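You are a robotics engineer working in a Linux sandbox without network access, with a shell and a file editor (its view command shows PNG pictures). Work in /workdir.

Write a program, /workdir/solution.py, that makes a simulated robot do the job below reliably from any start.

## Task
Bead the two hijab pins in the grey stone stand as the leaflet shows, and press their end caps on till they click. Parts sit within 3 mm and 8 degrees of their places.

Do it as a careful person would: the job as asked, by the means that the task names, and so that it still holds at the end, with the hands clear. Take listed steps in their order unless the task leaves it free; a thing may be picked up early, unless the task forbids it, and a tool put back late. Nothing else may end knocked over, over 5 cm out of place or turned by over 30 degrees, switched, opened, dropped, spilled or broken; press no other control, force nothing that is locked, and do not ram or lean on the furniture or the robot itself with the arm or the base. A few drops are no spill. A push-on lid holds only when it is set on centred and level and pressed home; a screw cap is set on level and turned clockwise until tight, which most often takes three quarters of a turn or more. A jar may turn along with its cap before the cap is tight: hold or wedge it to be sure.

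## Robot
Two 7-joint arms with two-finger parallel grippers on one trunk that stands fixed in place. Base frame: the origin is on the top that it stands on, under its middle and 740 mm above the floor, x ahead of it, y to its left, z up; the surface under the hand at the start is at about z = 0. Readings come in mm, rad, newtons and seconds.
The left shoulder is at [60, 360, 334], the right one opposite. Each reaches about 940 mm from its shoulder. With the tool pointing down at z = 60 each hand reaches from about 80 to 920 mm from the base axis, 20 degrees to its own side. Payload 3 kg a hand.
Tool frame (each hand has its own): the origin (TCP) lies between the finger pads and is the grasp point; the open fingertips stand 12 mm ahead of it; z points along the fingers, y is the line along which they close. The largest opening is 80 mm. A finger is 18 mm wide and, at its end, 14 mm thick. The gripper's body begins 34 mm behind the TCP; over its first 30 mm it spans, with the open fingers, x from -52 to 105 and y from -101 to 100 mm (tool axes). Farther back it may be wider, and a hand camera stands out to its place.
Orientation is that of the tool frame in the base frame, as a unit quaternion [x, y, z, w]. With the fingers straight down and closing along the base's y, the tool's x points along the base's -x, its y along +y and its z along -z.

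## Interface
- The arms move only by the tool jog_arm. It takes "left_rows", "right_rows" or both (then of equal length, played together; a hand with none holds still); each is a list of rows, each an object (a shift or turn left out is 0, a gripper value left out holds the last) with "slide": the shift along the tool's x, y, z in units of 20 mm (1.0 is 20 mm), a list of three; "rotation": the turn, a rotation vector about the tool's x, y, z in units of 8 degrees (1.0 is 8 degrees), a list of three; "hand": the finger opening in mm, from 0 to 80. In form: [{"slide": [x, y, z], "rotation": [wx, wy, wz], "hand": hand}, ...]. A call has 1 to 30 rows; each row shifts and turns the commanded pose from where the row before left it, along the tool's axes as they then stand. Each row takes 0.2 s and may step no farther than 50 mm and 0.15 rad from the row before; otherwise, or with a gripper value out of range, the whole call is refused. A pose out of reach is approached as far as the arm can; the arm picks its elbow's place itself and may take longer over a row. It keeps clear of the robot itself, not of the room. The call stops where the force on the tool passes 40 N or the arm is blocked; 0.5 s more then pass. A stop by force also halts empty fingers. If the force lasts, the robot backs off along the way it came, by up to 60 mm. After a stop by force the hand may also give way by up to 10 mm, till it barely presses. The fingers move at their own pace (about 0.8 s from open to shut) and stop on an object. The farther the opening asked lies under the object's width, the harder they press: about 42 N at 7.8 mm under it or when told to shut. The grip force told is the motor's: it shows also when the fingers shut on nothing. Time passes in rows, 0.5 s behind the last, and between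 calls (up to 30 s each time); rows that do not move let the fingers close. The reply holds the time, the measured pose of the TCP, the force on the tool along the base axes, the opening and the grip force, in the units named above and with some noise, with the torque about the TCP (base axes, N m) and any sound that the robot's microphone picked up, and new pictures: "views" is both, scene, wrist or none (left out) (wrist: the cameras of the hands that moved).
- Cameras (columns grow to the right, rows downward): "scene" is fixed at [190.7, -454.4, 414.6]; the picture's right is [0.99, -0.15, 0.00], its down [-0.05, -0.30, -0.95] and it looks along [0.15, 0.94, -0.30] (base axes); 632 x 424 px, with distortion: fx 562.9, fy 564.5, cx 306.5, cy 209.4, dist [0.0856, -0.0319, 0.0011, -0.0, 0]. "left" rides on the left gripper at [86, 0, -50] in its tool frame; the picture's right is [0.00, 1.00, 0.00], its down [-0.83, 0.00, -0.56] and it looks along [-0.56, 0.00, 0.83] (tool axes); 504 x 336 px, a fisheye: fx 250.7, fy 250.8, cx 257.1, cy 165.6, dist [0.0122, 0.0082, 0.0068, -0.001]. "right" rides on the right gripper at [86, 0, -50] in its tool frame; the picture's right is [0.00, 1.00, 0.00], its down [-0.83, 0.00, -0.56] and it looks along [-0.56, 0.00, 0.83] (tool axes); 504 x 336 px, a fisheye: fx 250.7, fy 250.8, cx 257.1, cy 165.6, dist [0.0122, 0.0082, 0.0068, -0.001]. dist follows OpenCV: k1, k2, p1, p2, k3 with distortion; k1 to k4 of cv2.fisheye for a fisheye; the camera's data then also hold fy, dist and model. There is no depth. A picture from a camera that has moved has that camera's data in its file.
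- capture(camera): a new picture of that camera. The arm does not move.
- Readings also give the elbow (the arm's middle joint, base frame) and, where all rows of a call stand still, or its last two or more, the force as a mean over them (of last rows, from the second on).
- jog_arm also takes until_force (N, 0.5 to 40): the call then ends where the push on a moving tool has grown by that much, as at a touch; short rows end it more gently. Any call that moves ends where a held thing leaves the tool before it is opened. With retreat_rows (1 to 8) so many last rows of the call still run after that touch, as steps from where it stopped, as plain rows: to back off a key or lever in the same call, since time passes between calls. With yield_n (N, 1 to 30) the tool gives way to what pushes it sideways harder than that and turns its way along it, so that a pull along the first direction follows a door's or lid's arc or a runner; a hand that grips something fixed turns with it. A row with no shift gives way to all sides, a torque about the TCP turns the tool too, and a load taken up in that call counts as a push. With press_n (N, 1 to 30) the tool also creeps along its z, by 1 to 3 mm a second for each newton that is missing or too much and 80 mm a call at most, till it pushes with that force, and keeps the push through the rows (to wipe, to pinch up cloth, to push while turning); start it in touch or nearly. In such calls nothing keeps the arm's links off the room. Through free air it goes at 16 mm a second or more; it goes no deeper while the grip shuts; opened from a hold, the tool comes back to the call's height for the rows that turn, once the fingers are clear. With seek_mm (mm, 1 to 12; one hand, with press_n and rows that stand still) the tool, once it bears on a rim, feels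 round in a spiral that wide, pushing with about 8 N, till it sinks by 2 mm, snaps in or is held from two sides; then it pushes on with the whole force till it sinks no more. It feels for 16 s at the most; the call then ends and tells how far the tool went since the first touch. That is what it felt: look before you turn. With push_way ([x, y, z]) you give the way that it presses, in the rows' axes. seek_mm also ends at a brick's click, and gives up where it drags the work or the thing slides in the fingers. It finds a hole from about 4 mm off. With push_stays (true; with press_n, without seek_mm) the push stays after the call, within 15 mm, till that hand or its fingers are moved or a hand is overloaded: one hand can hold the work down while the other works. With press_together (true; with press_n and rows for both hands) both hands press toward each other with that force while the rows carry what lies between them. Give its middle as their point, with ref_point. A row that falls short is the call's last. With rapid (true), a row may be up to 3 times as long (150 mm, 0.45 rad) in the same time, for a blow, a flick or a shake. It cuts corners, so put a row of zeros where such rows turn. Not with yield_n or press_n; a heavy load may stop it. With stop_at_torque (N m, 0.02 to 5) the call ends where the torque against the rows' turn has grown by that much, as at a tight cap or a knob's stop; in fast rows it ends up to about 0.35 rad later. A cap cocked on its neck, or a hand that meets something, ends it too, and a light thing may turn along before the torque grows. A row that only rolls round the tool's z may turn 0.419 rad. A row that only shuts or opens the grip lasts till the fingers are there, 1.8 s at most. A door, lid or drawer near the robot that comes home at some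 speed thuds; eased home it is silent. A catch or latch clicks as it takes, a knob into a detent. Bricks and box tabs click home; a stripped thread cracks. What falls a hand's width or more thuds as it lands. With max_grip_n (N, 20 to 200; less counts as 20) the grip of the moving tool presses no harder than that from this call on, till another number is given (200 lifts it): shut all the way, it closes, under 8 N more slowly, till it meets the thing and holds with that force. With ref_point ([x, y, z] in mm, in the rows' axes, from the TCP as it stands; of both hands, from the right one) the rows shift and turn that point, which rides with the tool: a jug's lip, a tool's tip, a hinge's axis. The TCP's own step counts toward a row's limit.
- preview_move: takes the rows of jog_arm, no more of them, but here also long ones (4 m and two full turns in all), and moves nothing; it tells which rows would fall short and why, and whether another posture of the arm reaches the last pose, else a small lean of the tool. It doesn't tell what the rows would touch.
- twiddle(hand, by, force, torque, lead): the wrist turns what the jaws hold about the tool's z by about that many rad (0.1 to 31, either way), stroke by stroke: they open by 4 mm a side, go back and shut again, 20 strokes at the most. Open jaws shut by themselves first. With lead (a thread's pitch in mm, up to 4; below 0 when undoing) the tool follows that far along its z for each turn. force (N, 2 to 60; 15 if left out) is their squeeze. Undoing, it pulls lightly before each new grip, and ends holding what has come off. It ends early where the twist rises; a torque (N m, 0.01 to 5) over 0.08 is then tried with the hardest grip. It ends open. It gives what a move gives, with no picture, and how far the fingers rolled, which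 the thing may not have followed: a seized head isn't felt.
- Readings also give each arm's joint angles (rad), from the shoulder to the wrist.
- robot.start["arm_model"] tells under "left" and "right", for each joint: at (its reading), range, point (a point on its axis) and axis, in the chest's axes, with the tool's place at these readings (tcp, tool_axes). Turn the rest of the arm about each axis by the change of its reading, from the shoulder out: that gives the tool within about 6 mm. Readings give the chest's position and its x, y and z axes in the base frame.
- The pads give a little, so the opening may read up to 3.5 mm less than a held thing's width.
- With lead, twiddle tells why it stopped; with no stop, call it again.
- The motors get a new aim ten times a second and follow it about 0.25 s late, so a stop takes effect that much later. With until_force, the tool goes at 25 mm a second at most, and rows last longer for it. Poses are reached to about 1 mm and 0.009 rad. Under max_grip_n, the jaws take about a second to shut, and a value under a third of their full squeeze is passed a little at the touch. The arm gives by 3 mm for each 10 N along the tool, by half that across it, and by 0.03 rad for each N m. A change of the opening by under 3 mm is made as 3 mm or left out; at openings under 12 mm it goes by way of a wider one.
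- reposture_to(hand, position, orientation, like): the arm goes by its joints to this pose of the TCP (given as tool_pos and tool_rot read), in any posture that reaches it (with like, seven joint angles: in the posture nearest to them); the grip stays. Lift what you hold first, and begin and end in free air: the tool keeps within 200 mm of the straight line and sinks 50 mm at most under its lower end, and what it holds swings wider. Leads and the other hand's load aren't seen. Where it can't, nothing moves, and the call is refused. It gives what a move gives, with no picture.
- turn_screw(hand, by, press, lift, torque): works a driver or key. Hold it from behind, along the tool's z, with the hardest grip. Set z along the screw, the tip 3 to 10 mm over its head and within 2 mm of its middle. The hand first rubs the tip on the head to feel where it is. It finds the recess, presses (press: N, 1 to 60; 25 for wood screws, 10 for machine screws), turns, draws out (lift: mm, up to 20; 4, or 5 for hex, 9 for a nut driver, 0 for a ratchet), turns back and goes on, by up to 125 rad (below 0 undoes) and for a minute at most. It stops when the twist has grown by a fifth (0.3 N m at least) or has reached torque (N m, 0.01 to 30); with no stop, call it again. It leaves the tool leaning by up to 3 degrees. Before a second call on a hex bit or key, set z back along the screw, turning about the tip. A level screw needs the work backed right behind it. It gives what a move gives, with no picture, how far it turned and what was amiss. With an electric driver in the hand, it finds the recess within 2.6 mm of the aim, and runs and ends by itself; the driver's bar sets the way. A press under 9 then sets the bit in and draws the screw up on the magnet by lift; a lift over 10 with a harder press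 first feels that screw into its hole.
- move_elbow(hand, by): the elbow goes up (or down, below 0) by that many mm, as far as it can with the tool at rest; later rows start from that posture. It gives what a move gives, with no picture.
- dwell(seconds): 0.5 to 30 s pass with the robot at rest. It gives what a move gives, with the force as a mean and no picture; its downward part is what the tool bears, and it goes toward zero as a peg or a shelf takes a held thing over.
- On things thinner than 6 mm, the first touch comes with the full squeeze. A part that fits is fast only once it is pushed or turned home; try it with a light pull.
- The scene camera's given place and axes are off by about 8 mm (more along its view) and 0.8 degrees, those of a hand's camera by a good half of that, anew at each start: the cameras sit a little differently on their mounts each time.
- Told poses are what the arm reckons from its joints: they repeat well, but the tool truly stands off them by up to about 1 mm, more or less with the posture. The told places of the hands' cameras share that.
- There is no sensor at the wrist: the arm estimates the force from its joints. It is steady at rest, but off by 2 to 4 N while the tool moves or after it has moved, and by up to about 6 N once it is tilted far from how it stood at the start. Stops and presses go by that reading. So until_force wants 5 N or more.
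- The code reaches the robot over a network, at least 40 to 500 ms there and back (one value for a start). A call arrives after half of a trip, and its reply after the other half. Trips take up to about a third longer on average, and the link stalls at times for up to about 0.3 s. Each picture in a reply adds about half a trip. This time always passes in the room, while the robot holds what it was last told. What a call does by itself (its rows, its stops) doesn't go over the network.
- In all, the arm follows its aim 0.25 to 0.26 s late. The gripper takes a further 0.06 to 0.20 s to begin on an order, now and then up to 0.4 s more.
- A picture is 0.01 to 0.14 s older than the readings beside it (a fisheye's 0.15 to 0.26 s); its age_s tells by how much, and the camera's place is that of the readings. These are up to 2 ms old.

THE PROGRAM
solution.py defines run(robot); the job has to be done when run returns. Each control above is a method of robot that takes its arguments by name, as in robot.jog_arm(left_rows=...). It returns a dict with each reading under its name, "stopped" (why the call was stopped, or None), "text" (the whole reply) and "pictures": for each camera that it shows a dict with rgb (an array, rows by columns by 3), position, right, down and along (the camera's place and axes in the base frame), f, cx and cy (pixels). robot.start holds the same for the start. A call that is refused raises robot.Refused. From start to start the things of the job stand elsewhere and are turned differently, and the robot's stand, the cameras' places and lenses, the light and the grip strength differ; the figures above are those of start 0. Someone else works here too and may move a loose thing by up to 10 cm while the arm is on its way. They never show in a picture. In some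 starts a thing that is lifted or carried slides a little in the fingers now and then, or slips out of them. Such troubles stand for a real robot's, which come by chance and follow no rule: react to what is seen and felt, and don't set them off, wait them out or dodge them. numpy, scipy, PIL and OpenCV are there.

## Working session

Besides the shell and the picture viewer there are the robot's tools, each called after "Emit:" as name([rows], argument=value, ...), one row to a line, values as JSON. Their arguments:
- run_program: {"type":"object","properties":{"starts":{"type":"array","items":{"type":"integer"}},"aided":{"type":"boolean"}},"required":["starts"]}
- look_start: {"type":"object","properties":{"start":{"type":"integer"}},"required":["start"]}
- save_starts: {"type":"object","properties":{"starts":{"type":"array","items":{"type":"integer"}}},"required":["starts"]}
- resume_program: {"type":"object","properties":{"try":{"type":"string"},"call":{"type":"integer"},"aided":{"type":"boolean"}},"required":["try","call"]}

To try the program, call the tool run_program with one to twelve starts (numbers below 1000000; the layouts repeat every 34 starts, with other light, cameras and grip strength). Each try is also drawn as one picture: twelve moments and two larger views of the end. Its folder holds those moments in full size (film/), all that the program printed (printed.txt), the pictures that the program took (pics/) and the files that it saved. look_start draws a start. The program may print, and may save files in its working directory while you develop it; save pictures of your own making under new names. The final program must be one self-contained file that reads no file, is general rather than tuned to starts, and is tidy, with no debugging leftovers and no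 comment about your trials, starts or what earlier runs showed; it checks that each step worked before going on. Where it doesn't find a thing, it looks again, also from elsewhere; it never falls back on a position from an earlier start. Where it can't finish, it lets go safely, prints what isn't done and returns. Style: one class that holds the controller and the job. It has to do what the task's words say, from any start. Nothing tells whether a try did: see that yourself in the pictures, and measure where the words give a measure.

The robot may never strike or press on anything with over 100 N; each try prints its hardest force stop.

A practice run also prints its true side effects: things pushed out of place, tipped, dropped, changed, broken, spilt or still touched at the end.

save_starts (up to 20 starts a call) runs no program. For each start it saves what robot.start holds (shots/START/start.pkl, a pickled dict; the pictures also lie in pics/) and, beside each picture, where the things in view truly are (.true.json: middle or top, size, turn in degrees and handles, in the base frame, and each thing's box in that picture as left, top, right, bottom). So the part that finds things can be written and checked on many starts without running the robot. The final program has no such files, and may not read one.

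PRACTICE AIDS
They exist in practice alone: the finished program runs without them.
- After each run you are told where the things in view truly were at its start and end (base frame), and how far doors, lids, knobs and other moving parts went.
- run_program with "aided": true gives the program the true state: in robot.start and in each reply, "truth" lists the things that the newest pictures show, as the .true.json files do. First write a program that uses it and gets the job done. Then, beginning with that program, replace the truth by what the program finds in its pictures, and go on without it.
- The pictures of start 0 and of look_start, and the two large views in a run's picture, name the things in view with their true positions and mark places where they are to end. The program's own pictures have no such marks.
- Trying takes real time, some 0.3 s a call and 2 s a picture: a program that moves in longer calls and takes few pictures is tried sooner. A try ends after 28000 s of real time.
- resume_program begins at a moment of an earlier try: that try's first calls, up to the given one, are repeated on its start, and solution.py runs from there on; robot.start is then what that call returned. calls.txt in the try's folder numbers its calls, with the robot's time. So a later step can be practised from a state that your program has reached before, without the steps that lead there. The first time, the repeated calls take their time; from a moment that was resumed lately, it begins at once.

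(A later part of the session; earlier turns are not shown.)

```bash
cd /workdir; wc -l src/*.py; cat src/a_head.py; cat dev/mk.sh; cat dev/hook.py; ls dev
```

```text
  158 src/a_head.py
  349 src/b_see.py
  203 src/c_plan.py
  194 src/d_move.py
  315 src/e_know.py
  526 src/f_job.py
 1745 total
"""Bead two hijab pins in the stone stand and press their end caps on.

Lengths are in mm and in the base frame. A hand's stance is a heading (the bearing
from the fingers to its camera) and a tilt (camera side raised), both in degrees.
"""
from itertools import product
from types import SimpleNamespace

import cv2
import numpy as np
from scipy.ndimage import gaussian_filter1d, maximum_filter
from scipy.optimize import least_squares, linear_sum_assignment
from scipy.spatial.distance import cdist
from scipy.spatial.transform import Rotation

# The leaflet's steps: both pins, the beads layer by layer, both caps.
STEPS = [("pin", "gold", "gold"), ("pin", "silver", "silver"),
         ("bead", "green", "gold"), ("bead", "blue", "silver"),
         ("bead", "white", "gold"), ("bead", "pink", "silver"),
         ("bead", "red", "gold"), ("bead", "black", "silver"),
         ("bead", "white", "gold"),
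         ("cap", "gold", "gold"), ("cap", "silver", "silver")]

# Sizes. A pin's place is the foot of its collar, between its blunt tip and its point.
# A profile lists (radius, height) about a part's middle.
PIN_TIP, PIN_POINT = {"gold": 57.0, "silver": 47.0}, -47.0
COLLAR_HEIGHT, PIN_RADIUS = 9.0, 1.3
# How far a pin can slide down between the fingers and still be held.
PIN_SLIDE = 25.0
HEIGHT = {"bead": 10.0, "cap": 14.0}
PROFILE = {
    "bead": np.array([(4.4, 5), (6, 4.6), (6.9, 3.2), (7.2, 1), (7.2, -1), (6.9, -3.2), (6, -4.6), (4.4, -5)]),
    "cap": np.array([(0, 7), (2.3, 6.55), (4.2, 5.25), (5.5, 3.3), (6, 1), (6.3, -3), (6.2, -6.3), (5.2, -7.2)]),
    "collar": np.array([(2.8, 4.7), (4.9, 4), (5.6, 2), (5.6, -2), (4.9, -4), (2.8, -4.7)])}
BORE_RADIUS = 2.1
# What a fit gains or loses for each rad that it leans: a bore hardly shows from the side, a dome fits any way.
HANDICAP = {"bead": 0.038, "cap": -0.016}
TILTS = (-29, -22, -10, 0, 10, 20, 27, 33, 39, 45, 52)
GRIP = {"pin": (1.0, 4.3), "bead": (11.5, 16.5), "cap": (8.5, 13.0)}
STAND = dict(size=(110, 55, 52), pitch=56, ring=11, hue=(0.04, 0.01))
BLOCK = dict(size=(100, 60, 50), pitch=48, ring=10, hue=(0.36, 0.56))
BOARD = dict(size=(220, 115, 5), ring=0)
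ROLL_RADIUS, ROLL_HEIGHT, ROLL_PITCH = 24.0, 92.0, 80.0
LEAFLET_WIDTH, LEAFLET_DEPTH, LEAFLET_SLOPE = 420.0, 193.0, 65.0
WALL_GAP = 19.0

# Colours are brightness, red minus green and yellow minus blue; a hue is the last two over the first.
OPPONENT = np.array([[1 / 3, 1 / 3, 1 / 3], [1.2, -1.2, 0], [0.6, 0.6, -1.2]])
TABLE_RGB, TABLE_HUE = (1.15, 1.0, 0.87), (0.18, 0.24)
# How each part looks: log brightness against its surroundings, hue, unevenness.
LOOKS = {"green": (-0.32, -0.60, 0.11, 0.11), "white": (0.53, 0.08, 0.12, 0.07), "red": (-0.27, 1.12, 0.55, 0.10),
         "blue": (-0.19, -0.19, -0.71, 0.09), "pink": (0.29, 0.50, 0.18, 0.09), "black": (-0.77, 0.10, 0.10, 0.13),
         "gold": (-0.35, 0.51, 1.06, 0.34), "silver": (-0.02, 0.11, 0.14, 0.32)}
# The way in which a pin's thin shaft differs from what is behind it.
SHEEN = {"gold": np.array([0.2, 0.2, 1]), "silver": np.array([1, 0, -0.6])}

# The arms. The left one mirrors the right one, and the wrists are never bent back past straight.
# Links and hand are spheres (x, y, z, radius).
HANDS = ("left", "right")
SHOULDER = {"left": np.array([60, 360, 334.0]), "right": np.array([60, -360, 334.0])}
SIGN = {"left": np.array([-1, 1, -1, 1, -1, 1, -1]), "right": np.ones(7)}
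LOW = np.array([-2.862, -1.728, -2.862, 0.105, -2.862, 0.1, -3.648])
HIGH = np.array([2.862, 1.728, 2.862, 3.037, 2.862, 3.124, 2.077])
UPPER_ARM, FOREARM, WRIST = np.array([82.5, 0, 316]), np.array([-82.5, 0, 384]), np.array([-88, 0, 207.0])
LINKS = [
    np.r_[np.linspace((0, 0, -334, 76), (0, 0, -190, 58), 5), np.linspace((0, 0, -150, 57), (0, 0, -40, 57), 3),
          [(-50, 0, -300, 80), (-80, 0, -300, 70)]],
    np.r_[np.linspace((0, -72, 0, 58), (0, 72, 0, 58), 4), [(0, -35, -60, 57)]],
    np.r_[np.linspace((0, 0, 80, 60), (0, 0, 230, 58), 4), [(40, 25, 275, 58)],
          np.linspace((82.5, -55, 316, 57), (82.5, 55, 316, 57), 3)],
    np.r_[[(-40, -25, 45, 58)], np.linspace((-82.5, 0, 100, 58), (-82.5, 0, 170, 58), 3)],
    np.r_[np.linspace((0, 35, -175, 45), (0, 78, -110, 32), 3), [(0, 88, -65, 32), (0, 88, -30, 38)],
          np.linspace((0, -5, 0, 48), (0, 82, 0, 48), 4)],
    np.r_[[(-45, 0, 0, 46)], np.linspace((-88, 0, -40, 44), (-88, 0, 65, 46), 4)]]
PALM = np.array(
    [(0, y, z, 25) for y in np.linspace(-79, 79, 7) for z in (-58, -88)]
    + [(x, y, -38, 5) for x in (-18, 18) for y in np.linspace(-97, 97, 11)]
    + [(-48, y, z, 5) for y in (-15, 15) for z in (-48, -82)]
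    + [(x, y, z, 0) for x, z in ((106, -41), (116, -58), (116, -86)) for y in (-16, 16)]
    + [(-32, 0, -63, 21), (40, 0, -72, 20), (68, 0, -68, 20), (91, 0, -69, 23), (0, 0, -130, 47), (0, 0, -162, 47)]
    + [(0, y, -138, 26) for y in (-72, -45, 45, 72)])
FINGER = np.array([(x, y, 12, 0) for x in (-9, 9) for y in (0, 7, 14)]
                  + [(x, 7, z, 7) for x in (-3, 3) for z in (4, -4)] + [(0, 14, -14, 13), (0, 15, -27, 14)])
# The robot will not bring an arm into these spheres round its mast and its two bases.
KEEP_OUT = np.array([(-45, 0, z, 92 if z < 150 else 72) for z in range(0, 800, 50)]
                    + [(60, y, z, 101 if z < 150 else 75) for y in (-360, 360) for z in (60, 85, 115, 140, 200, 240, 280)])
PARK = {"left": ((330, 385, 520), 185, 20), "right": ((330, -170, 360), 215, 25)}
# Where the hands look over the table from: (x, y, z) and heading, the cameras facing down.
LOOKOUTS = {"left": [((290, 400, 240), 195), ((440, 410, 230), 215), ((550, 370, 240), 165),
                     ((540, 170, 240), 190), ((390, 190, 230), 135), ((230, 170, 230), 150)],
            "right": [((300, 40, 230), 215), ((470, 30, 230), 265), ((450, 220, 230), 200), ((260, 230, 230), 255)]}
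# The offsets, ahead and sideways, at which a hole is felt for.
SPIRAL = np.array([(0, 0), (1, 0), (-1, 0), (0, 1), (0, -1), (0.9, 0.9), (-0.9, -0.9), (0.9, -0.9), (-0.9, 0.9),
                   (2, 0), (-2, 0), (0, 0), (1.9, 0.9), (-1.9, -0.9), (1.9, -0.9), (-1.9, 0.9), (3, 0), (-3, 0)])
ESCAPES = np.array([(0, 0, 190), (110, 0, 110), (0, -110, 110.0)])
CAMERA_POS, CAMERA_AXIS = np.array([86, 0, -50.0]), np.array([-0.56, 0, 0.83])
OPEN, WIDE = 24.0, 78.0
UP = np.array([0, 0, 1.0])


def unit(v):
    return v / (np.linalg.norm(v, axis=-1, keepdims=True) + 1e-9)


def flat(v):
    return v * np.array([1, 1, 0])


def circle(n):
    angle = np.arange(n) * 2 * np.pi / n
    return np.stack([np.cos(angle), np.sin(angle)], -1)


def turn(axis, angle):
    """Rotation matrices about y or z, for any array of angles in rad."""
    i, j = (2, 0) if axis == "y" else (0, 1)
    out = np.tile(np.eye(3), np.shape(angle) + (1, 1))
    out[..., i, i] = out[..., j, j] = np.cos(angle)
    out[..., j, i], out[..., i, j] = np.sin(angle), -np.sin(angle)
    return out


def stance(heading, tilt):
    return turn("z", np.radians(heading + 180)) @ turn("y", np.radians(tilt)) @ np.diag([-1.0, 1, -1])


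def solid(centre, half, rot=np.eye(3), radius=0.0, weight=1.0):
    """A box whose upright edges are rounded outward by radius; weight scales distances to it."""
    return np.r_[centre, half, np.ravel(rot), radius, weight]


TABLE = solid((400, 0, -50), (2000, 2000, 50), weight=12)


class Setback(RuntimeError):
    """A step did not work out and has to be tried afresh."""


class Refusal(Setback):
    """The robot would not make a move."""


class PinBeader:
    """The two arms, what they have seen of the table, and the job."""

    def __init__(self, robot):
        self.robot, self.state = robot, robot.start
        self.mount = {hand: np.zeros(6) for hand in HANDS}
        self.gain = {hand: np.ones(3) for hand in HANDS}
        self.marks, self.barred, self.tuned = [], [], set()
        self.room = [TABLE, solid((500, 0, 0), (350, 2000, 130)), solid((0, 1045, 0), (2000, 500, 2000))]
        self.stand = self.block = self.board = self.held = None
        self.surveys, self.clicked = 0, False
        self.parts = [SimpleNamespace(name=f"{colour} {kind}", kind=kind, colour=colour, metal=metal, pos=None,
                                      axis=UP, last_seen=None, views=[], box="block" if kind == "pin" else None, done=False)
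                      for kind, colour, metal in STEPS]
        self.pins = {part.metal: part for part in self.parts if part.kind == "pin"}

cd /workdir; cat src/*.py > out/final.py; if [ "$1" = final ]; then cp out/final.py solution.py; else cat out/final.py dev/hook.py > solution.py; echo "$1" >> solution.py; fi; python3 -m py_compile solution.py && wc -l solution.py


# ======== development only ========
import pickle as _pk, time as _tm, traceback as _tb
np.set_printoptions(precision=2, suppress=True, linewidth=220)
_LOG = open('log.txt', 'w'); _EV = []; _REP = []
def _f(a):
    if isinstance(a, SimpleNamespace):
        if hasattr(a, 'heading'): return f'<{a.hand[0]} t{a.tilt} h{a.heading:.0f} c{a.cost:.1f} p{a.point.round()} y{a.hold[1]:.0f}>'
        if hasattr(a, 'kind'): return f'<{a.colour} {a.kind} {None if a.pos is None else a.pos.round(1)} {a.axis.round(2) if a.axis[2]<.999 else ""}>'
        if hasattr(a, 'yaw'): return f'<box {a.pos.round(1)} {np.degrees(a.yaw):.1f} s{a.score:.2f}>'
        return '<v>'
    if isinstance(a, (list, tuple)): return '(' + ' '.join(_f(x) for x in a[:4]) + ')'
    if isinstance(a, (float, np.floating)): return f'{a:.2f}'
    return str(a)
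class _Robot:
    def __init__(s, r): s.r = r; s.start = s.last = r.start; s.Refused = r.Refused; s.n = 0; s.truth = r.start.get('truth'); s.t = 0
    def __getattr__(s, name):
        def call(**k):
            if name in ('reposture_to', 'jog_arm'): _REP.append([s.n, name, k, {h: s.last[h + '_joint angles'] for h in HANDS}, None, ''])
            try: rep = getattr(s.r, name)(**k)
            except s.Refused as e: print('   REFUSED', name, e, file=_LOG); raise
            if name in ('reposture_to', 'jog_arm'): _REP[-1][4:] = {h: rep[h + '_joint angles'] for h in HANDS}, rep['text'][-400:]
            if 'left_joint angles' in rep: s.last = rep
            s.n += 1; s.t = rep.get('time_s', s.t)
            if rep.get('truth') and name == 'capture': s.truth = rep['truth']
            extra = [l[:110] for l in rep['text'].split('\n') if not l.startswith(('left_', 'right_', 'chest', 'time_s')) and 'allow a turn' not in l and 'so far' not in l and name != 'capture']
            h = k.get('hand') or ('left' if 'left_rows' in k else 'right')
            if name in ('jog_arm', 'reposture_to'): print(f'    .{s.n}', name[:3], h[0], np.array(rep[h + '_tool_pos']), 'F', rep[h + '_wrist_force'], 'g', rep[h + '_finger_gap'], k.get('until_force', ''), *extra, file=_LOG)
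            elif extra: print(f'    .{s.n}', name, *extra, file=_LOG)
            if name == 'capture': s.pic = rep['pictures'][k['camera']]
            return rep
        return call
def _near(s, p, names):
    T = [t for t in s.robot.truth or [] if t['name'] in names]
    if not T or p is None: return ''
    t = min(T, key=lambda t: np.linalg.norm(np.array(t['centre'][:2]) - p[:2]) + .3 * abs(t['centre'][2] - p[2])); return f" TRUE {t['centre']} tilt {t['tilt']}"
def _wrap(name, before=False, keep=False):
    fn = getattr(PinBeader, name)
    def w(s, *a, **k):
        if before: print(f'[{s.robot.n} {s.robot.t:.0f}s] >', name, *map(_f, a), file=_LOG, flush=True)
        pre = _pk.dumps(([_light(x) for x in a], s.mount, s.gain, s.held and {**vars(s.held), 'part': _light(s.held.part)}, {q: v for q, v in s.state.items() if q not in ('pictures', 'text', 'truth')}, s.board)) if keep else None
        r = fn(s, *a, **k); x = ''
        if name == 'inspect': x = _near(s, a[0].pos, ('bead', 'end cap'))
        if name == 'inspect_pin': x = f'guess {a[1].collar} {a[1].clarity:.2f}' + _near(s, a[1].collar, ('hijab pin',))
        if name == 'measure_seat': x = _near(s, r, ('hijab pin',))
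        if name == 'in_hand':
            p, R = s.pose(s.held.hand); x = f' was {s.held.pos} {s.held.axis} world {p + R @ r}' + _near(s, p + R @ r, ('bead', 'end cap'))
        if name == 'calibrate': x = ' '.join(f'{m[:3]}{np.degrees(m[3:])}' for m in s.mount.values())
        if name in ('survey', 'identify'): x = ' '.join(_f(p) for p in s.parts) + _f([s.stand, s.block, s.board])
        if not before or x: print(f'[{s.robot.n}]  ', name, *[_f(q) for q in a[:1]], '->', _f(r), x, file=_LOG, flush=True)
        if keep: _EV.append((name, s.robot.n, pre, r, s.robot.truth))
        return r
    setattr(PinBeader, name, w)
def _light(x):
    if isinstance(x, list): return [_light(y) for y in x]
    if isinstance(x, SimpleNamespace) and hasattr(x, 'rgb'): return x.idx
    if isinstance(x, SimpleNamespace) and hasattr(x, 'views'): return SimpleNamespace(**{**vars(x), 'views': _light(x.views)})
    if isinstance(x, SimpleNamespace) and hasattr(x, 'heading'): return None
    return x
_PICS = []; _look = PinBeader.look
def _lk(s, h):
    v = _look(s, h); v.idx = len(_PICS); _PICS.append((h, s.robot.pic, s.robot.truth, s.robot.n)); return v
PinBeader.look = _lk
for _n in ('survey', 'seat_pin', 'fit_part', 'relay', 'hunt', 'tune', 'pick', 'grasp', 'hover', 'set_down', 'lower_onto', 'put_aside', 'press_cap', 'slide', 'hunt_pin', 'lift_pin', 'lay_pin', 'plant_pin'): _wrap(_n, True)
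for _n in ('inspect', 'in_hand', 'measure_seat', 'shows'): _wrap(_n, keep=True)
_wrap('calibrate'); _wrap('inspect_pin')
_print = print
def print(*a, **k):
    _print(*a, **k)
    if 'file' not in k: _print('!!', *a, file=_LOG, flush=True)
import io as _io, os as _os
_SNAP = {}
class _P(_pk.Pickler):
    def persistent_id(s, o): return o.idx if isinstance(o, SimpleNamespace) and hasattr(o, 'rgb') else None
_attempt = PinBeader.attempt
def _att(s, step, *a):
    if a and (_SKIP and any(a[0] is s.parts[k] for k in _SKIP)): return
    f = _io.BytesIO(); _P(f).dump({k: v for k, v in vars(s).items() if k not in ('robot', 'state')}); _SNAP[s.robot.n] = f.getvalue()
    return _attempt(s, step, *a)
PinBeader.attempt = _att
def run(robot):
    t = _tm.process_time(); b = PinBeader(_Robot(robot))
    if _RESUME:
        pics, _, _, gain, snap = _pk.load(open(f'/workdir/runs/{_RESUME[0]}/log.pkl', 'rb')); b.gain = gain; cache = {}
        _PICS.extend(pics); b.robot.n = _RESUME[1]
        class U(_pk.Unpickler):
            def persistent_load(s, i):
                if i not in cache: cache[i] = b.view(*pics[i][:2]); cache[i].idx = i
                return cache[i]
        vars(b).update(U(_io.BytesIO(snap[_RESUME[1]])).load())
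    try: b.run()
    except Exception: print(_tb.format_exc()[-400:])
    print('cpu %.0f' % (_tm.process_time() - t)); _LOG.flush()
    _pk.dump((_PICS, _EV, b.mount, b.gain, _SNAP, _REP), open('log.pkl', 'wb'))
_RESUME = _SKIP = None
build.py
drop.py
droppin.py
ds.py
e1.py
e2.py
e3.py
e4.py
e5.py
e6.py
e7.py
e8.py
ed.py
err.py
feas.py
hook.py
lib.py
map.py
mk.sh
rep.py
sim.py
sum.py
t1.py
t2.py
t3.py
t4.py
t5.py
t6.py
t7.py
t8.py
t_col.py
t_insp.py
t_insp2.py
t_self.py
t_self2.py
t_self3.py
t_survey.py
v.py
v0.py
v1.py
v2.py
v3.py
x1.py
x2.py
```

```bash
cd /workdir; cat src/f_job.py | head -420
```

```text
    # ------------------------------------------------------------------ handling

    def grasp(self, part, plan, point):
        """Come down on a point, close on the part, make sure of it and lift it."""
        hand, target = plan.hand, point - plan.rot @ plan.hold
        try:
            self.jog(hand, target + plan.rise * plan.way, plan.rot)
            self.fingers(hand, max(plan.gaps))
            self.jog(hand, target + 14 * plan.way, plan.rot)
            self.settle(hand, target + 14 * plan.way, plan.rot, 0.8)
            if self.jog(hand, target, plan.rot, 3, touch=7) and self.pose(hand)[0][2] > target[2] + 1.5:
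                raise Setback(f"the fingers met something over the {part.name}")
            self.fingers(hand, 0)
            if not GRIP[part.kind][0] < self.gap(hand) < GRIP[part.kind][1]:
                if part.kind == "bead" and abs(self.gap(hand) - HEIGHT["bead"]) < 1.5:
                    part.axis = plan.rot[:, 1]
                raise Setback(f"the fingers did not close rightly on the {part.name}")
        except Setback:
            self.barred.append(plan)
            self.fingers(hand, max(plan.gaps))
            if part.kind == "pin":
                self.lose(part, point)
            self.jog(hand, self.pose(hand)[0] + 30 * plan.way, plan.rot, 15, slack=30)
            raise
        pos, rot = self.pose(hand)
        self.held = SimpleNamespace(part=part, hand=hand, gap=self.gap(hand), tilt=plan.tilt,
                                    pos=(part.pos - pos) @ rot * (1, 0, 1), axis=part.axis @ rot)
        part.box = None
        self.jog(hand, pos + plan.rise * plan.way, plan.rot, 15)

    def release(self, plan):
        """Let go and rise to the top of the approach."""
        self.held = None
        self.fingers(plan.hand, OPEN)
        pos, rot = self.pose(plan.hand)
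        self.jog(plan.hand, flat(pos) + (plan.tcp[2] + plan.rise) * UP, rot, 15, slack=12)

    def pick(self, part, plan):
        """Pick up a bead or cap; False if a close look calls for a new plan."""
        self.tune(plan.hand)
        self.hover(plan)
        axis = part.axis
        if not self.inspect(part, self.two_looks(plan)):
            part.pos = None
            return False
        shift = part.pos - plan.point
        room = self.hand_room(self.gripper(*plan.gaps), plan.tcp + shift, plan.rot, self.obstacles([part]))
        if np.linalg.norm(shift) > 3.5 or abs(part.axis @ axis) < 0.93 or room + plan.leeway < -1:
            return False
        self.grasp(part, plan, part.pos)
        return True

    def pick_plan(self, part, hand, tilt, sweep=0, depth=5.2, **options):
        """How a hand would take a bead or cap. With sweep, it lies that far off centre and one finger brings it in."""
        hold = self.pinch(tilt, min(self.underside(part.kind, part.axis) - 1.3, depth), sweep != 0) + (0, sweep, 0)
        gaps = np.linspace(15, 2 * abs(sweep) + 19, 3) if sweep else (OPEN,)
        return self.approach(hand, part.pos, tilt, hold, 50 if sweep else 42, gaps, [part], slant=sweep != 0, **options)

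    def fitting_plan(self, part, hand, tilt):
        """How a hand would bring a bead or cap down its pin."""
        pin = self.pins[part.metal]
        tip = PIN_TIP[pin.colour]
        height = max(self.stack(pin) + HEIGHT[part.kind] / 2, tip - 22)
        hold = self.pinch(tilt, min(HEIGHT[part.kind] / 2 - 1.3, 5.2))
        return self.snug_approach(hand, pin.pos + height * UP, tilt, hold, tip + 36 - height,
                                  without=[p for p in self.parts if p.metal == part.metal and (p.done or p is part)])

    def stack(self, pin):
        """How far over the stand a pin's collar and beads reach."""
        return COLLAR_HEIGHT + sum(HEIGHT["bead"] for p in self.parts if p.kind == "bead" and p.done and p.metal == pin.metal)

    def free_spots(self, part):
        """Open places on the table, the roomiest first."""
        spots = self.grid(0, 30)[8:18, 6:20].reshape(-1, 3)
        solids = self.obstacles([part])[1:]
        solids[:, 16] = np.where(solids[:, 5] < 10, 2.5, 1)
        taken = [solid(flat(s), (0, 0, 99), radius=150) for s in SHOULDER.values()]
        taken += [solid(box.pos - box.aside, (0, 0, 50), radius=60) for box in (self.stand, self.block)
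                  if np.linalg.norm(box.aside) > 10]
        room = self.clearance(np.c_[spots, 0 * spots[:, 0]][:, None], np.r_[solids, taken])
        order = np.argsort(np.linalg.norm(spots - (370, 250, 0), axis=1) / 8 - np.minimum(room, 110))
        return [spots[k] for k in order if room[k] > 35]

    def set_down_plan(self, part, hand, tilt, hold, axis, fittings=()):
        """Where to put a part down so that one of the fitting hands can take it from there."""
        corners = stance(0, tilt)[2] @ (FINGER[:6, :3] - hold).T
        height = max(self.underside(part.kind, axis), 1.2 - corners.min())
        for spot in self.free_spots(part)[:12:2]:
            plan = self.approach(hand, spot + height * UP, tilt, hold, 42, without=[part])
            if plan and (not fittings or any(self.approach(f.hand, spot + 5 * UP, f.tilt, self.pinch(f.tilt, 3.7), 42,
                                                           without=[part]) for f in fittings[:3])):
                return plan
        return None

    def set_down(self, plan):
        part = self.held.part
        self.hover(plan)
        self.jog(plan.hand, plan.tcp + 12 * UP, plan.rot)
        self.jog(plan.hand, plan.tcp, plan.rot, 2, touch=6)
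        part.pos, part.axis, part.views = self.resting(part, plan.point, UP), UP, []
        part.last_seen = part.pos
        self.release(plan)

    def put_aside(self, tip_by=0):
        """Put down the bead or cap in hand. Tipped half way over, a bead falls flat however it was held."""
        held = self.held
        tilt = max(held.tilt - tip_by, -25)
        plan = self.set_down_plan(held.part, held.hand, tilt, held.pos, stance(0, tilt) @ held.axis)
        if plan is None:
            raise Setback(f"there is no room to put the {held.part.name} down")
        self.set_down(plan)

    def relay_plan(self, part, fittings):
        """How to take a part, if need be in a tight way, and where to stand it up; None if no hand gets at it."""
        headings = np.arange(0, 360, 5)
        lean = np.degrees(np.arctan2(part.axis[1], part.axis[0]))
        square = headings[abs((headings - lean + 90) % 180 - 90) < 18] if part.axis[2] < 0.95 else headings[::2]
        sweeps = (-30.5, -15, 15, 30.5)
        for offsets, options in (((0,), dict(headings=square)), ((0,), dict(headings=square, depth=3)),
                                 ((0,), dict(headings=headings, leeway=2)), (sweeps, dict(headings=headings)),
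                                 (sweeps, dict(headings=headings, leeway=2)),
                                 ((0, *sweeps), dict(headings=headings, leeway=5))):
            picks = []
            for hand, tilt, sweep in product(HANDS, TILTS, offsets):
                plan = self.pick_plan(part, hand, tilt, sweep, **options)
                if plan:
                    held = part.axis @ plan.rot
                    plan.later = min(range(-20, 51, 5), key=lambda t: abs(t - 20) / 4000 - (stance(0, t) @ held)[2])
                    plan.axis = stance(0, plan.later) @ held
                    plan.cost += 12 * (1 - plan.axis[2]) + abs(tilt - 20) / 50
                    picks.append(plan)
            for plan in sorted(picks, key=lambda plan: plan.cost):
                plan.put = self.set_down_plan(part, plan.hand, plan.later, plan.hold * (1, 0, 1), plan.axis, fittings)
                if plan.put:
                    return plan
        return None

    def relay(self, part, fittings):
        """Carry a part that lies askew, or out of the fitting hand's reach, to an open place and stand it up."""
        plan = self.make_way(lambda: self.relay_plan(part, fittings), part)
        if self.pick(part, plan):
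            self.held.tilt = plan.later
            self.set_down(plan.put)
            self.put_back()

    def tightness(self, part, box):
        """How much of the margins it takes to get at a part while the pins stand in a given box."""
        places = [pin.pos for pin in self.pins.values()]
        for pin in self.pins.values():
            pin.pos = self.seat(box, pin.metal)
        plan = self.relay_plan(part, ())
        for pin, place in zip(self.pins.values(), places):
            pin.pos = place
        return plan.leeway if plan else np.inf

    def bring_out(self, part):
        """Move a bead or cap into the open early if the pins would shut it in once they are in the stand."""
        if self.held:
            self.put_aside()
        for _ in range(3):
            if part.pos is not None and np.linalg.norm(part.pos - self.stand.pos) < 200:
                later = self.tightness(part, self.stand)
                if later and self.tightness(part, self.block) < later:
                    self.relay(part, ())

    def slide_plan(self, name, shift):
        """How a hand would take the stand or the block across its width and slide it over the table, or None."""
        box = getattr(self, name)
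        solids = self.obstacles([box, *(part for part in self.parts if part.box == name)])
        rot, half = turn("z", box.yaw), np.array(box.size) / 2
        foot = np.clip(np.c_[70 * circle(40), np.zeros(40)], -half, half) @ rot.T + box.pos
        swept = np.concatenate([np.c_[foot + shift * k / 10 + 3 * UP, np.full(40, k / 4)] for k in range(1, 11)])
        if min(self.clearance(swept, solids[1:]), self.apart(swept, KEEP_OUT)) < 0:
            return None
        plans = []
        for hand, tilt, end in product(HANDS, (0, 25, -25, 38, 45, -45, 60), (0, -1, 1)):
            point = box.pos + rot @ (end * (half[0] - 12), 0, box.size[2] - (7 if end else 14))
            plan = self.approach(hand, point, tilt, 0 * UP, 40, (WIDE,), slant=True,
                                 headings=np.degrees(box.yaw) + np.array([0, 180]))
            if plan:
                path = self.follow(hand, plan.below, shift)
                path = np.r_[path, self.follow(hand, path[-1], plan.rise * plan.way)]
                room = self.arm_clearance(hand, path, self.gripper(WIDE), solids, self.parked(HANDS[hand == "left"]))
                if room.min() > 2 and self.within_limits(path):
                    plan.cost += self.strain(path).max() + 0.5 * abs(end)
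                    plans.append(plan)
        return min(plans, key=lambda plan: plan.cost, default=None)

    def slide(self, name, plan, shift):
        """Slide the stand or the block gently over the table."""
        hand, box = plan.hand, getattr(self, name)
        self.hover(plan)
        try:
            self.fingers(hand, WIDE)
            met = self.jog(hand, plan.tcp, plan.rot, 5, touch=7)
            if not met:
                self.fingers(hand, 0)
            if met or abs(self.gap(hand) - box.size[1]) > 5:
                self.barred.append(plan)
                raise Setback(f"the fingers did not close rightly on the {name}")
            start = self.pose(hand)[0]
            try:
                self.jog(hand, start + shift + 4 * UP, plan.rot, 5, touch=32)
            finally:
                box.marks = {}
                self.shift_box(name, flat(self.pose(hand)[0] - start))
        finally:
            self.fingers(hand, WIDE)
            self.jog(hand, self.pose(hand)[0] + plan.rise * plan.way, plan.rot, 15, slack=30)

    def make_way(self, planner, part):
        """What a planner finds for getting at a part, after sliding the block or the stand aside if that helps."""
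        def leeway(name, shift):
            self.shift_box(name, shift)
            found = planner()
            self.shift_box(name, -shift)
            return found.leeway if found else np.inf

        plan = planner()
        needed, best = plan.leeway if plan else np.inf, None
        for name in ("block", "stand") if needed > 2 else ():
            away = unit(flat(getattr(self, name).pos - part.pos))
            least = leeway(name, 5000 * away)
            for reach, angle in product((50, 80, 115, 150), (0, 0.5, -0.5, 1, -1, 1.5, -1.5)):
                shift = reach * turn("z", angle) @ away
                if needed > least and (slide := self.slide_plan(name, shift)) and (left := leeway(name, shift)) < needed:
                    needed, best = left, (name, slide, shift)
        if best:
            self.slide(*best)
            plan = planner()
        if plan is None:
            self.barred.clear()
            raise Setback(f"no hand can get at the {part.name}")
        return plan

    def put_back(self):
        """Return the stand or the block to its place if it was slid aside."""
        for name in ("stand", "block"):
            box = getattr(self, name)
            if np.linalg.norm(box.aside) > 10 and (plan := self.slide_plan(name, -box.aside)):
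                self.slide(name, plan, -box.aside)

    def fetch(self, part):
        """Get a bead or cap, upright, into a hand that can fit it."""
        for _ in range(10):
            if part.pos is None:
                self.hunt(part)
            fittings = [plan for way in product(HANDS, (15, 25, 35, 45)) if (plan := self.fitting_plan(part, *way))]
            if not fittings:
                self.barred.clear()
                raise Setback(f"no hand can get at the {part.metal} pin")
            for plan in fittings:
                plan.cost += abs(plan.tilt - 30) / 25 + 0.5 * (plan.hand not in self.tuned)
            fittings.sort(key=lambda plan: plan.cost)
            best = None
            for fitting in fittings if part.axis[2] > 0.95 else ():
                if fitting.cost < (best.cost if best else fittings[0].cost + 1.5):
                    pick = self.pick_plan(part, fitting.hand, fitting.tilt)
                    if pick and (best is None or pick.cost + fitting.cost < best.cost):
                        pick.cost += fitting.cost
                        best = pick
            if best is None:
                self.relay(part, fittings)
            elif self.pick(part, best):
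                return
        raise Setback(f"the {part.name} could not be picked up")

    # ------------------------------------------------------------------ the job

    def lower_onto(self, plan, mouth, target, pitch, depth):
        """Lower the held part until its mouth (tool frame) is depth below a target, feeling round if it is stopped."""
        hand, rot = plan.hand, plan.rot
        across = np.array([unit(flat(rot[:, 0])), rot[:, 1]])
        aims = [target + pitch * offset @ across for offset in SPIRAL]
        touch = (target - rot @ mouth)[2]
        brim, tried, self.clicked = touch, [], False
        while aims:
            aim = aims.pop(0)
            over = flat(aim - rot @ mouth)
            self.jog(hand, over + self.pose(hand)[0][2] * UP, rot)
            if not self.jog(hand, over + (brim + 3) * UP, rot, 5, touch=7):
                for _ in range(5):
                    pos, now = self.pose(hand)
                    miss = flat(aim - pos - now @ mouth)
                    if np.linalg.norm(miss) < 0.3 * pitch:
                        break
                    self.jog(hand, pos + 0.6 * miss, now)
                self.jog(hand, flat(self.pose(hand)[0]) + (touch - depth) * UP, self.pose(hand)[1], 2, touch=5)
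            reached = self.pose(hand)[0][2]
            brim = max(brim, reached)
            if self.clicked or reached < brim - 0.55 * depth:
                return
            if tried and min(tried)[0] < brim - 0.55 * depth:
                aims.insert(0, tried.pop(tried.index(min(tried)))[2])
            else:
                tried.append((reached, len(aims), aim))
            self.jog(hand, flat(self.pose(hand)[0]) + (brim + 4) * UP, rot)
        self.jog(hand, self.pose(hand)[0] + 15 * UP, rot)
        raise Setback(f"the {self.held.part.name} did not go on")

    @staticmethod
    def pin_grip(pin):
        """How far above the foot of its collar a pin is held."""
        return PIN_TIP[pin.colour] - 19

    def pin_plan(self, pin, hand, tilt, box, hold=0 * UP):
        """How a hand would draw a pin from its ring in a box, or put it there."""
        point = self.seat(box, pin.metal) + self.pin_grip(pin) * UP
        return self.snug_approach(hand, point, tilt, hold, 19 - PIN_POINT + PIN_SLIDE, without=[pin])

    def draw_pin(self, pin):
        """Take a pin out of the block with a hand that can also put it into the stand."""
        best = None
        for tilt, hand in product((25, 15, 35, 0, 45, -15, 60), HANDS):
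            cost = abs(tilt - 25) / 25 + 0.5 * (hand not in self.tuned) + (tilt > 45)
            take = (best is None or cost < best.cost) and self.pin_plan(pin, hand, tilt, self.block)
            put = take and self.pin_plan(pin, hand, tilt, self.stand)
            if put and (best is None or cost + take.cost + put.cost < best.cost):
                take.cost += cost + put.cost
                best = take
        if best is None:
            self.barred.clear()
            raise Setback(f"no hand can move the {pin.name}")
        self.tune(best.hand)
        self.hover(best)
        pin.pos = self.measure_seat("block", pin.metal, best, self.two_looks(best))
        self.grasp(pin, best, pin.pos + self.pin_grip(pin) * UP)

    @staticmethod
    def upright_tilt(axis):
        """The hand's tilt at which a direction in the tool's frame points up."""
        return np.degrees(np.arctan2(axis[0], -axis[2]))

    def lying_plans(self, pin, grips, skews, leeway=0):
        """The ways of taking a lying pin by its shaft, at given heights on it and given angles to it."""
        yaw = np.degrees(np.arctan2(pin.axis[1], pin.axis[0]))
        for hand, tilt, grip, ahead in product(HANDS, TILTS, grips, (yaw, yaw + 180)):
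            plan = self.approach(hand, pin.pos + grip * pin.axis, tilt, self.pinch(tilt, 4.2), 42, (OPEN + 8,), [pin],
                                 headings=ahead + np.array(skews), leeway=leeway)
            if plan:
                plan.axis, plan.grip = unit(pin.axis @ plan.rot * (1, 0, 1)), grip
                yield plan

    def righting_plan(self, pin):
        """How a hand would take a lying pin so as to hold it upright over a ring afterwards, or None."""
        for plan in sorted(self.lying_plans(pin, [self.pin_grip(pin)], [0]), key=lambda plan: plan.cost):
            tilt = self.upright_tilt(plan.axis)
            if -46 < tilt < 70 and any(self.pin_plan(pin, plan.hand, tilt, box, plan.hold)
                                       for box in (self.stand, self.block)):
                return plan
        return None

    def loosening_plan(self, pin):
        """How a hand would get hold of a lying pin in any way at all, or None."""
        for skews, leeway in (([0], 0), (range(-45, 46, 15), 0), (range(-45, 46, 15), 2)):
            plans = list(self.lying_plans(pin, (20, PIN_TIP[pin.colour] - 12, -14, -32), skews, leeway))
            if plans:
                return min(plans, key=lambda plan: plan.cost + abs(plan.grip) / 30 + abs(plan.tilt - 15) / 30)
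        return None

    def lift_pin(self, pin):
        """Take up a lying pin, after first laying it in a better place if need be."""
        righting = self.righting_plan(pin)
        plan = righting or self.make_way(lambda: self.loosening_plan(pin), pin)
        self.hover(plan)
        self.grasp(pin, plan, plan.point)
        held = self.held
        held.axis = plan.axis
        held.pos, held.tilt = plan.hold - plan.grip * held.axis, self.upright_tilt(held.axis)
        if not righting:
            self.lay_pin(pin)
            raise Setback(f"the {pin.name} has to be taken another way")

    def lay_pin(self, pin):
        """Lay the pin in hand on the open table, as level as the hand allows and pointing a way that suits."""
        held = self.held
        tilt = min(range(TILTS[0], TILTS[-1] + 1), key=lambda t: abs(stance(0, t)[2] @ held.axis))
        lowest = np.r_[FINGER[:6, :3], held.pos + np.outer((PIN_POINT, PIN_TIP[pin.colour]), held.axis)] - held.pos
        height = max(1.2 - (lowest @ stance(0, tilt)[2]).min(), PROFILE["collar"][:, 0].max())
        for spot, heading in product(self.free_spots(pin)[:12:3], (180, 225, 135, 270, 90, 315, 45, 0)):
            plan = self.approach(held.hand, spot + height * UP, tilt, held.pos, 50, without=[pin], headings=[heading])
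            pin.pos, pin.axis = spot + 5.6 * UP, unit(flat(stance(heading, tilt) @ held.axis))
            if plan and self.righting_plan(pin):
                self.hover(plan)
                self.jog(held.hand, plan.tcp, plan.rot, 4, touch=5)
                self.lose(pin, spot)
                return self.release(plan)
        raise Setback(f"there is no room to lay the {pin.name} down")

    def plant_pin(self, pin, name):
        """Put the pin in hand into its ring in the stand or the block; False if the hand cannot get there."""
        held, box = self.held, getattr(self, name)
        hand = held.hand
        plan = self.pin_plan(pin, hand, held.tilt, box, held.pos + self.pin_grip(pin) * held.axis)
        if plan is None:
            return False
        self.hover(plan)
        seat = self.measure_seat(name, pin.metal, plan, self.two_looks(plan))
        try:
            self.lower_onto(plan, held.pos + PIN_POINT * held.axis, seat, 2.6, 12)
        except Setback:
            if self.held:
                self.lay_pin(pin)
            raise
        pos, rot = self.pose(hand)
        home = pos[2] + seat[2] - (pos + rot @ held.pos)[2]
        if not self.jog(hand, flat(pos) + (home + 6) * UP, rot, 5, touch=9):
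            self.jog(hand, flat(self.pose(hand)[0]) + (home - 2) * UP, rot, 1.5, touch=5)
        pin.pos, pin.axis, pin.box = self.seat(box, pin.metal), UP, name
        self.release(plan)
        return True

    def seat_pin(self, pin):
        """Move a pin from the block, or from wherever it has fallen, to its seat in the stand."""
        if pin.pos is None:
            self.hunt_pin(pin)
        if pin.box == "block":
            self.draw_pin(pin)
        elif pin.box is None and self.held is None:
            self.lift_pin(pin)
```

```bash
cd /workdir; sed -n 420,530p src/f_job.py; cat dev/droppin.py; cat dev/ed.py
```

```text
            self.lift_pin(pin)
        if self.held and not self.plant_pin(pin, "stand"):
            if not self.plant_pin(pin, "block"):
                self.lay_pin(pin)
            raise Setback(f"the {pin.name} has to be taken another way")
        self.verify(pin)

    def fit_part(self, part):
        """Thread a bead onto its pin, or press a cap onto it."""
        if part.box != "stand":
            if self.held is None:
                self.fetch(part)
            plan = self.fitting_plan(part, self.held.hand, self.held.tilt)
            if plan is None:
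                self.put_aside()
                raise Setback(f"the {part.name} has to be taken another way")
            self.thread(part, plan)
        self.verify(part)

    def thread(self, part, plan):
        """Bring the part in hand down over its pin's tip, press it home if it is a cap, and let go of it there."""
        pin, hand = self.pins[part.metal], plan.hand
        self.hover(plan)
        views = self.two_looks(plan)
        tip = self.measure_seat("stand", part.metal, plan, views) + PIN_TIP[pin.colour] * UP
        centre = self.in_hand(views)
        try:
            self.lower_onto(plan, centre - self.held.axis * HEIGHT[part.kind] / 2, tip, 1.4, 7)
            if part.kind == "cap":
                self.press_cap(hand)
        except Setback:
            self.barred.append(plan)
            if self.held:
                self.rise(hand)
                self.put_aside(45 if part.kind == "bead" else 0)
            raise
        height = pin.pos[2] + self.stack(pin) + HEIGHT["bead"] / 2 if part.kind == "bead" else tip[2]
        self.held, part.pos, part.axis, part.box = None, flat(pin.pos) + height * UP, UP, "stand"
        try:
            if part.kind == "bead":
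                pos, rot = self.pose(hand)
                self.jog(hand, flat(pos) + (plan.point - rot @ centre + UP)[2] * UP, rot, 4, touch=8)
        finally:
            self.release(plan)

    def verify(self, part):
        """Make sure by sight that a part is in its place on the stand, from other sides too if it seems not to be."""
        hands = self.hands_by_nearness(part.pos)
        if not self.shows(part, [self.look(hands[0])]) and not self.is_there(part, self.look_at(part.pos, 190, hands, 3)):
            self.lose(part, part.pos)
            raise Setback(f"the {part.name} is not on the stand")
        part.done = True

    def press_cap(self, hand):
        """Press the held cap straight down, ever harder, until it is heard to go home."""
        for force in (10, 15, 20, 26):
            if not self.clicked:
                down = -UP @ self.pose(hand)[1]
                self.command("jog_arm", **{f"{hand}_rows": [{}] * 8}, press_n=force, push_way=down.tolist())
        if not self.clicked:
            raise Setback(f"the {self.held.part.name} did not click")

    def rise(self, hand):
        """Lift a hand out of the work."""
        pos, rot = self.pose(hand)
        if pos[2] < 150 and self.can_shift(hand, 45 * UP):
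            self.jog(hand, pos + 45 * UP, rot, 10, touch=15, slack=30)

    def attempt(self, step, *arguments):
        """Carry out a step, starting it afresh after a setback."""
        for tries in range(12):
            try:
                for hand in HANDS if tries else ():
                    self.rise(hand)
                return step(*arguments)
            except Setback as setback:
                print(f"Setback: {setback}.")
        raise Setback("a step keeps failing")

    def work(self):
        if self.stand is None:
            self.attempt(self.survey)
            for part in self.parts:
                if part.kind != "pin":
                    self.attempt(self.bring_out, part)
        for part in self.parts:
            if not part.done:
                self.attempt(self.seat_pin if part.kind == "pin" else self.fit_part, part)
        self.attempt(self.put_back)

    def run(self):
        try:
            self.work()
        except Setback as setback:
            print(f"Giving up: {setback}.")
        for hand in HANDS:
            try:
                self.rise(hand)
                self.swing(hand, self.parked(hand))
            except Setback as setback:
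                print(f"While clearing away: {setback}.")
        left = [f"{part.name} ({part.metal} pin)" for part in self.parts if not part.done]
        print("Not done: " + ", ".join(left) if left else "Both pins are beaded and capped.")


def run(robot):
    PinBeader(robot).run()
_rng=np.random.default_rng()
def _work(s):
    s.attempt(s.survey)
    for pin in s.parts[:2]:
      try:
        s.draw_pin(pin); h=s.held.hand; mode=_rng.choice(['free','free','block','stand','between'])
        if mode!='block':
            spots=s.free_spots(pin)[:25]
            spot={'free':spots[_rng.integers(len(spots))],'stand':flat(s.seat(s.stand,pin.metal))+_rng.normal(0,15,3)*(1,1,0),'between':(s.stand.pos+s.block.pos)/2}[mode]
            plan=s.approach(h,spot+_rng.choice([160,160,220])*UP,s.held.tilt,0*UP,1,without=[pin])
            if plan: s.hover(plan)
        else: s.jog(h,s.pose(h)[0]+_rng.normal(0,8,3)*(1,1,0),s.pose(h)[1])
        spot=flat(s.pose(h)[0]); z=s.pose(h)[0][2]; s.held=None; s.fingers(h,OPEN); pin.pos=None; s.rise(h)
        V=s.look_at(spot,290,[h,HANDS[h=='left']],3)
        T=[t for t in s.robot.truth if t['name']=='hijab pin']
        print('DROP',pin.name,mode,z.round(),spot[:2].round(),[v.idx for v in V],T,file=_LOG)
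        T=[t for t in T if t['tilt']>5 and abs(max(t['size'])-47-PIN_TIP[pin.colour])<4]
        if T:
            V=s.look_at(np.array(T[0]['centre']),150,[h,HANDS[h=='left']],2); print('CLOSE',[v.idx for v in V],file=_LOG)
      except Setback as e: print('skip',e,file=_LOG)
PinBeader.work=_work
A,B,C,D,K,F,H=['/workdir/'+p for p in 'src/a_head.py src/b_see.py src/c_plan.py src/d_move.py src/e_know.py src/f_job.py dev/hook.py'.split()]
def sub(p,a,b,n=1):
    s=open(p).read(); assert a in s,(p,a); open(p,'w').write(s.replace(a,b) if n==0 else s.replace(a,b,n))
def method(p,name,new):
    import re
    s=open(p).read(); m=re.search(r'(    @staticmethod\n)?    def '+name+r'\(',s); assert m,name
    e=re.search(r'\n\n(    def |    @|    # --|\ndef )|\Z',s[m.end():]); j=m.end()+e.start()
    open(p,'w').write(s[:m.start()]+new.strip('\n')+(s[j:] if j<len(s) else '\n') if new.strip() else s[:m.start()]+s[j+2:])
```

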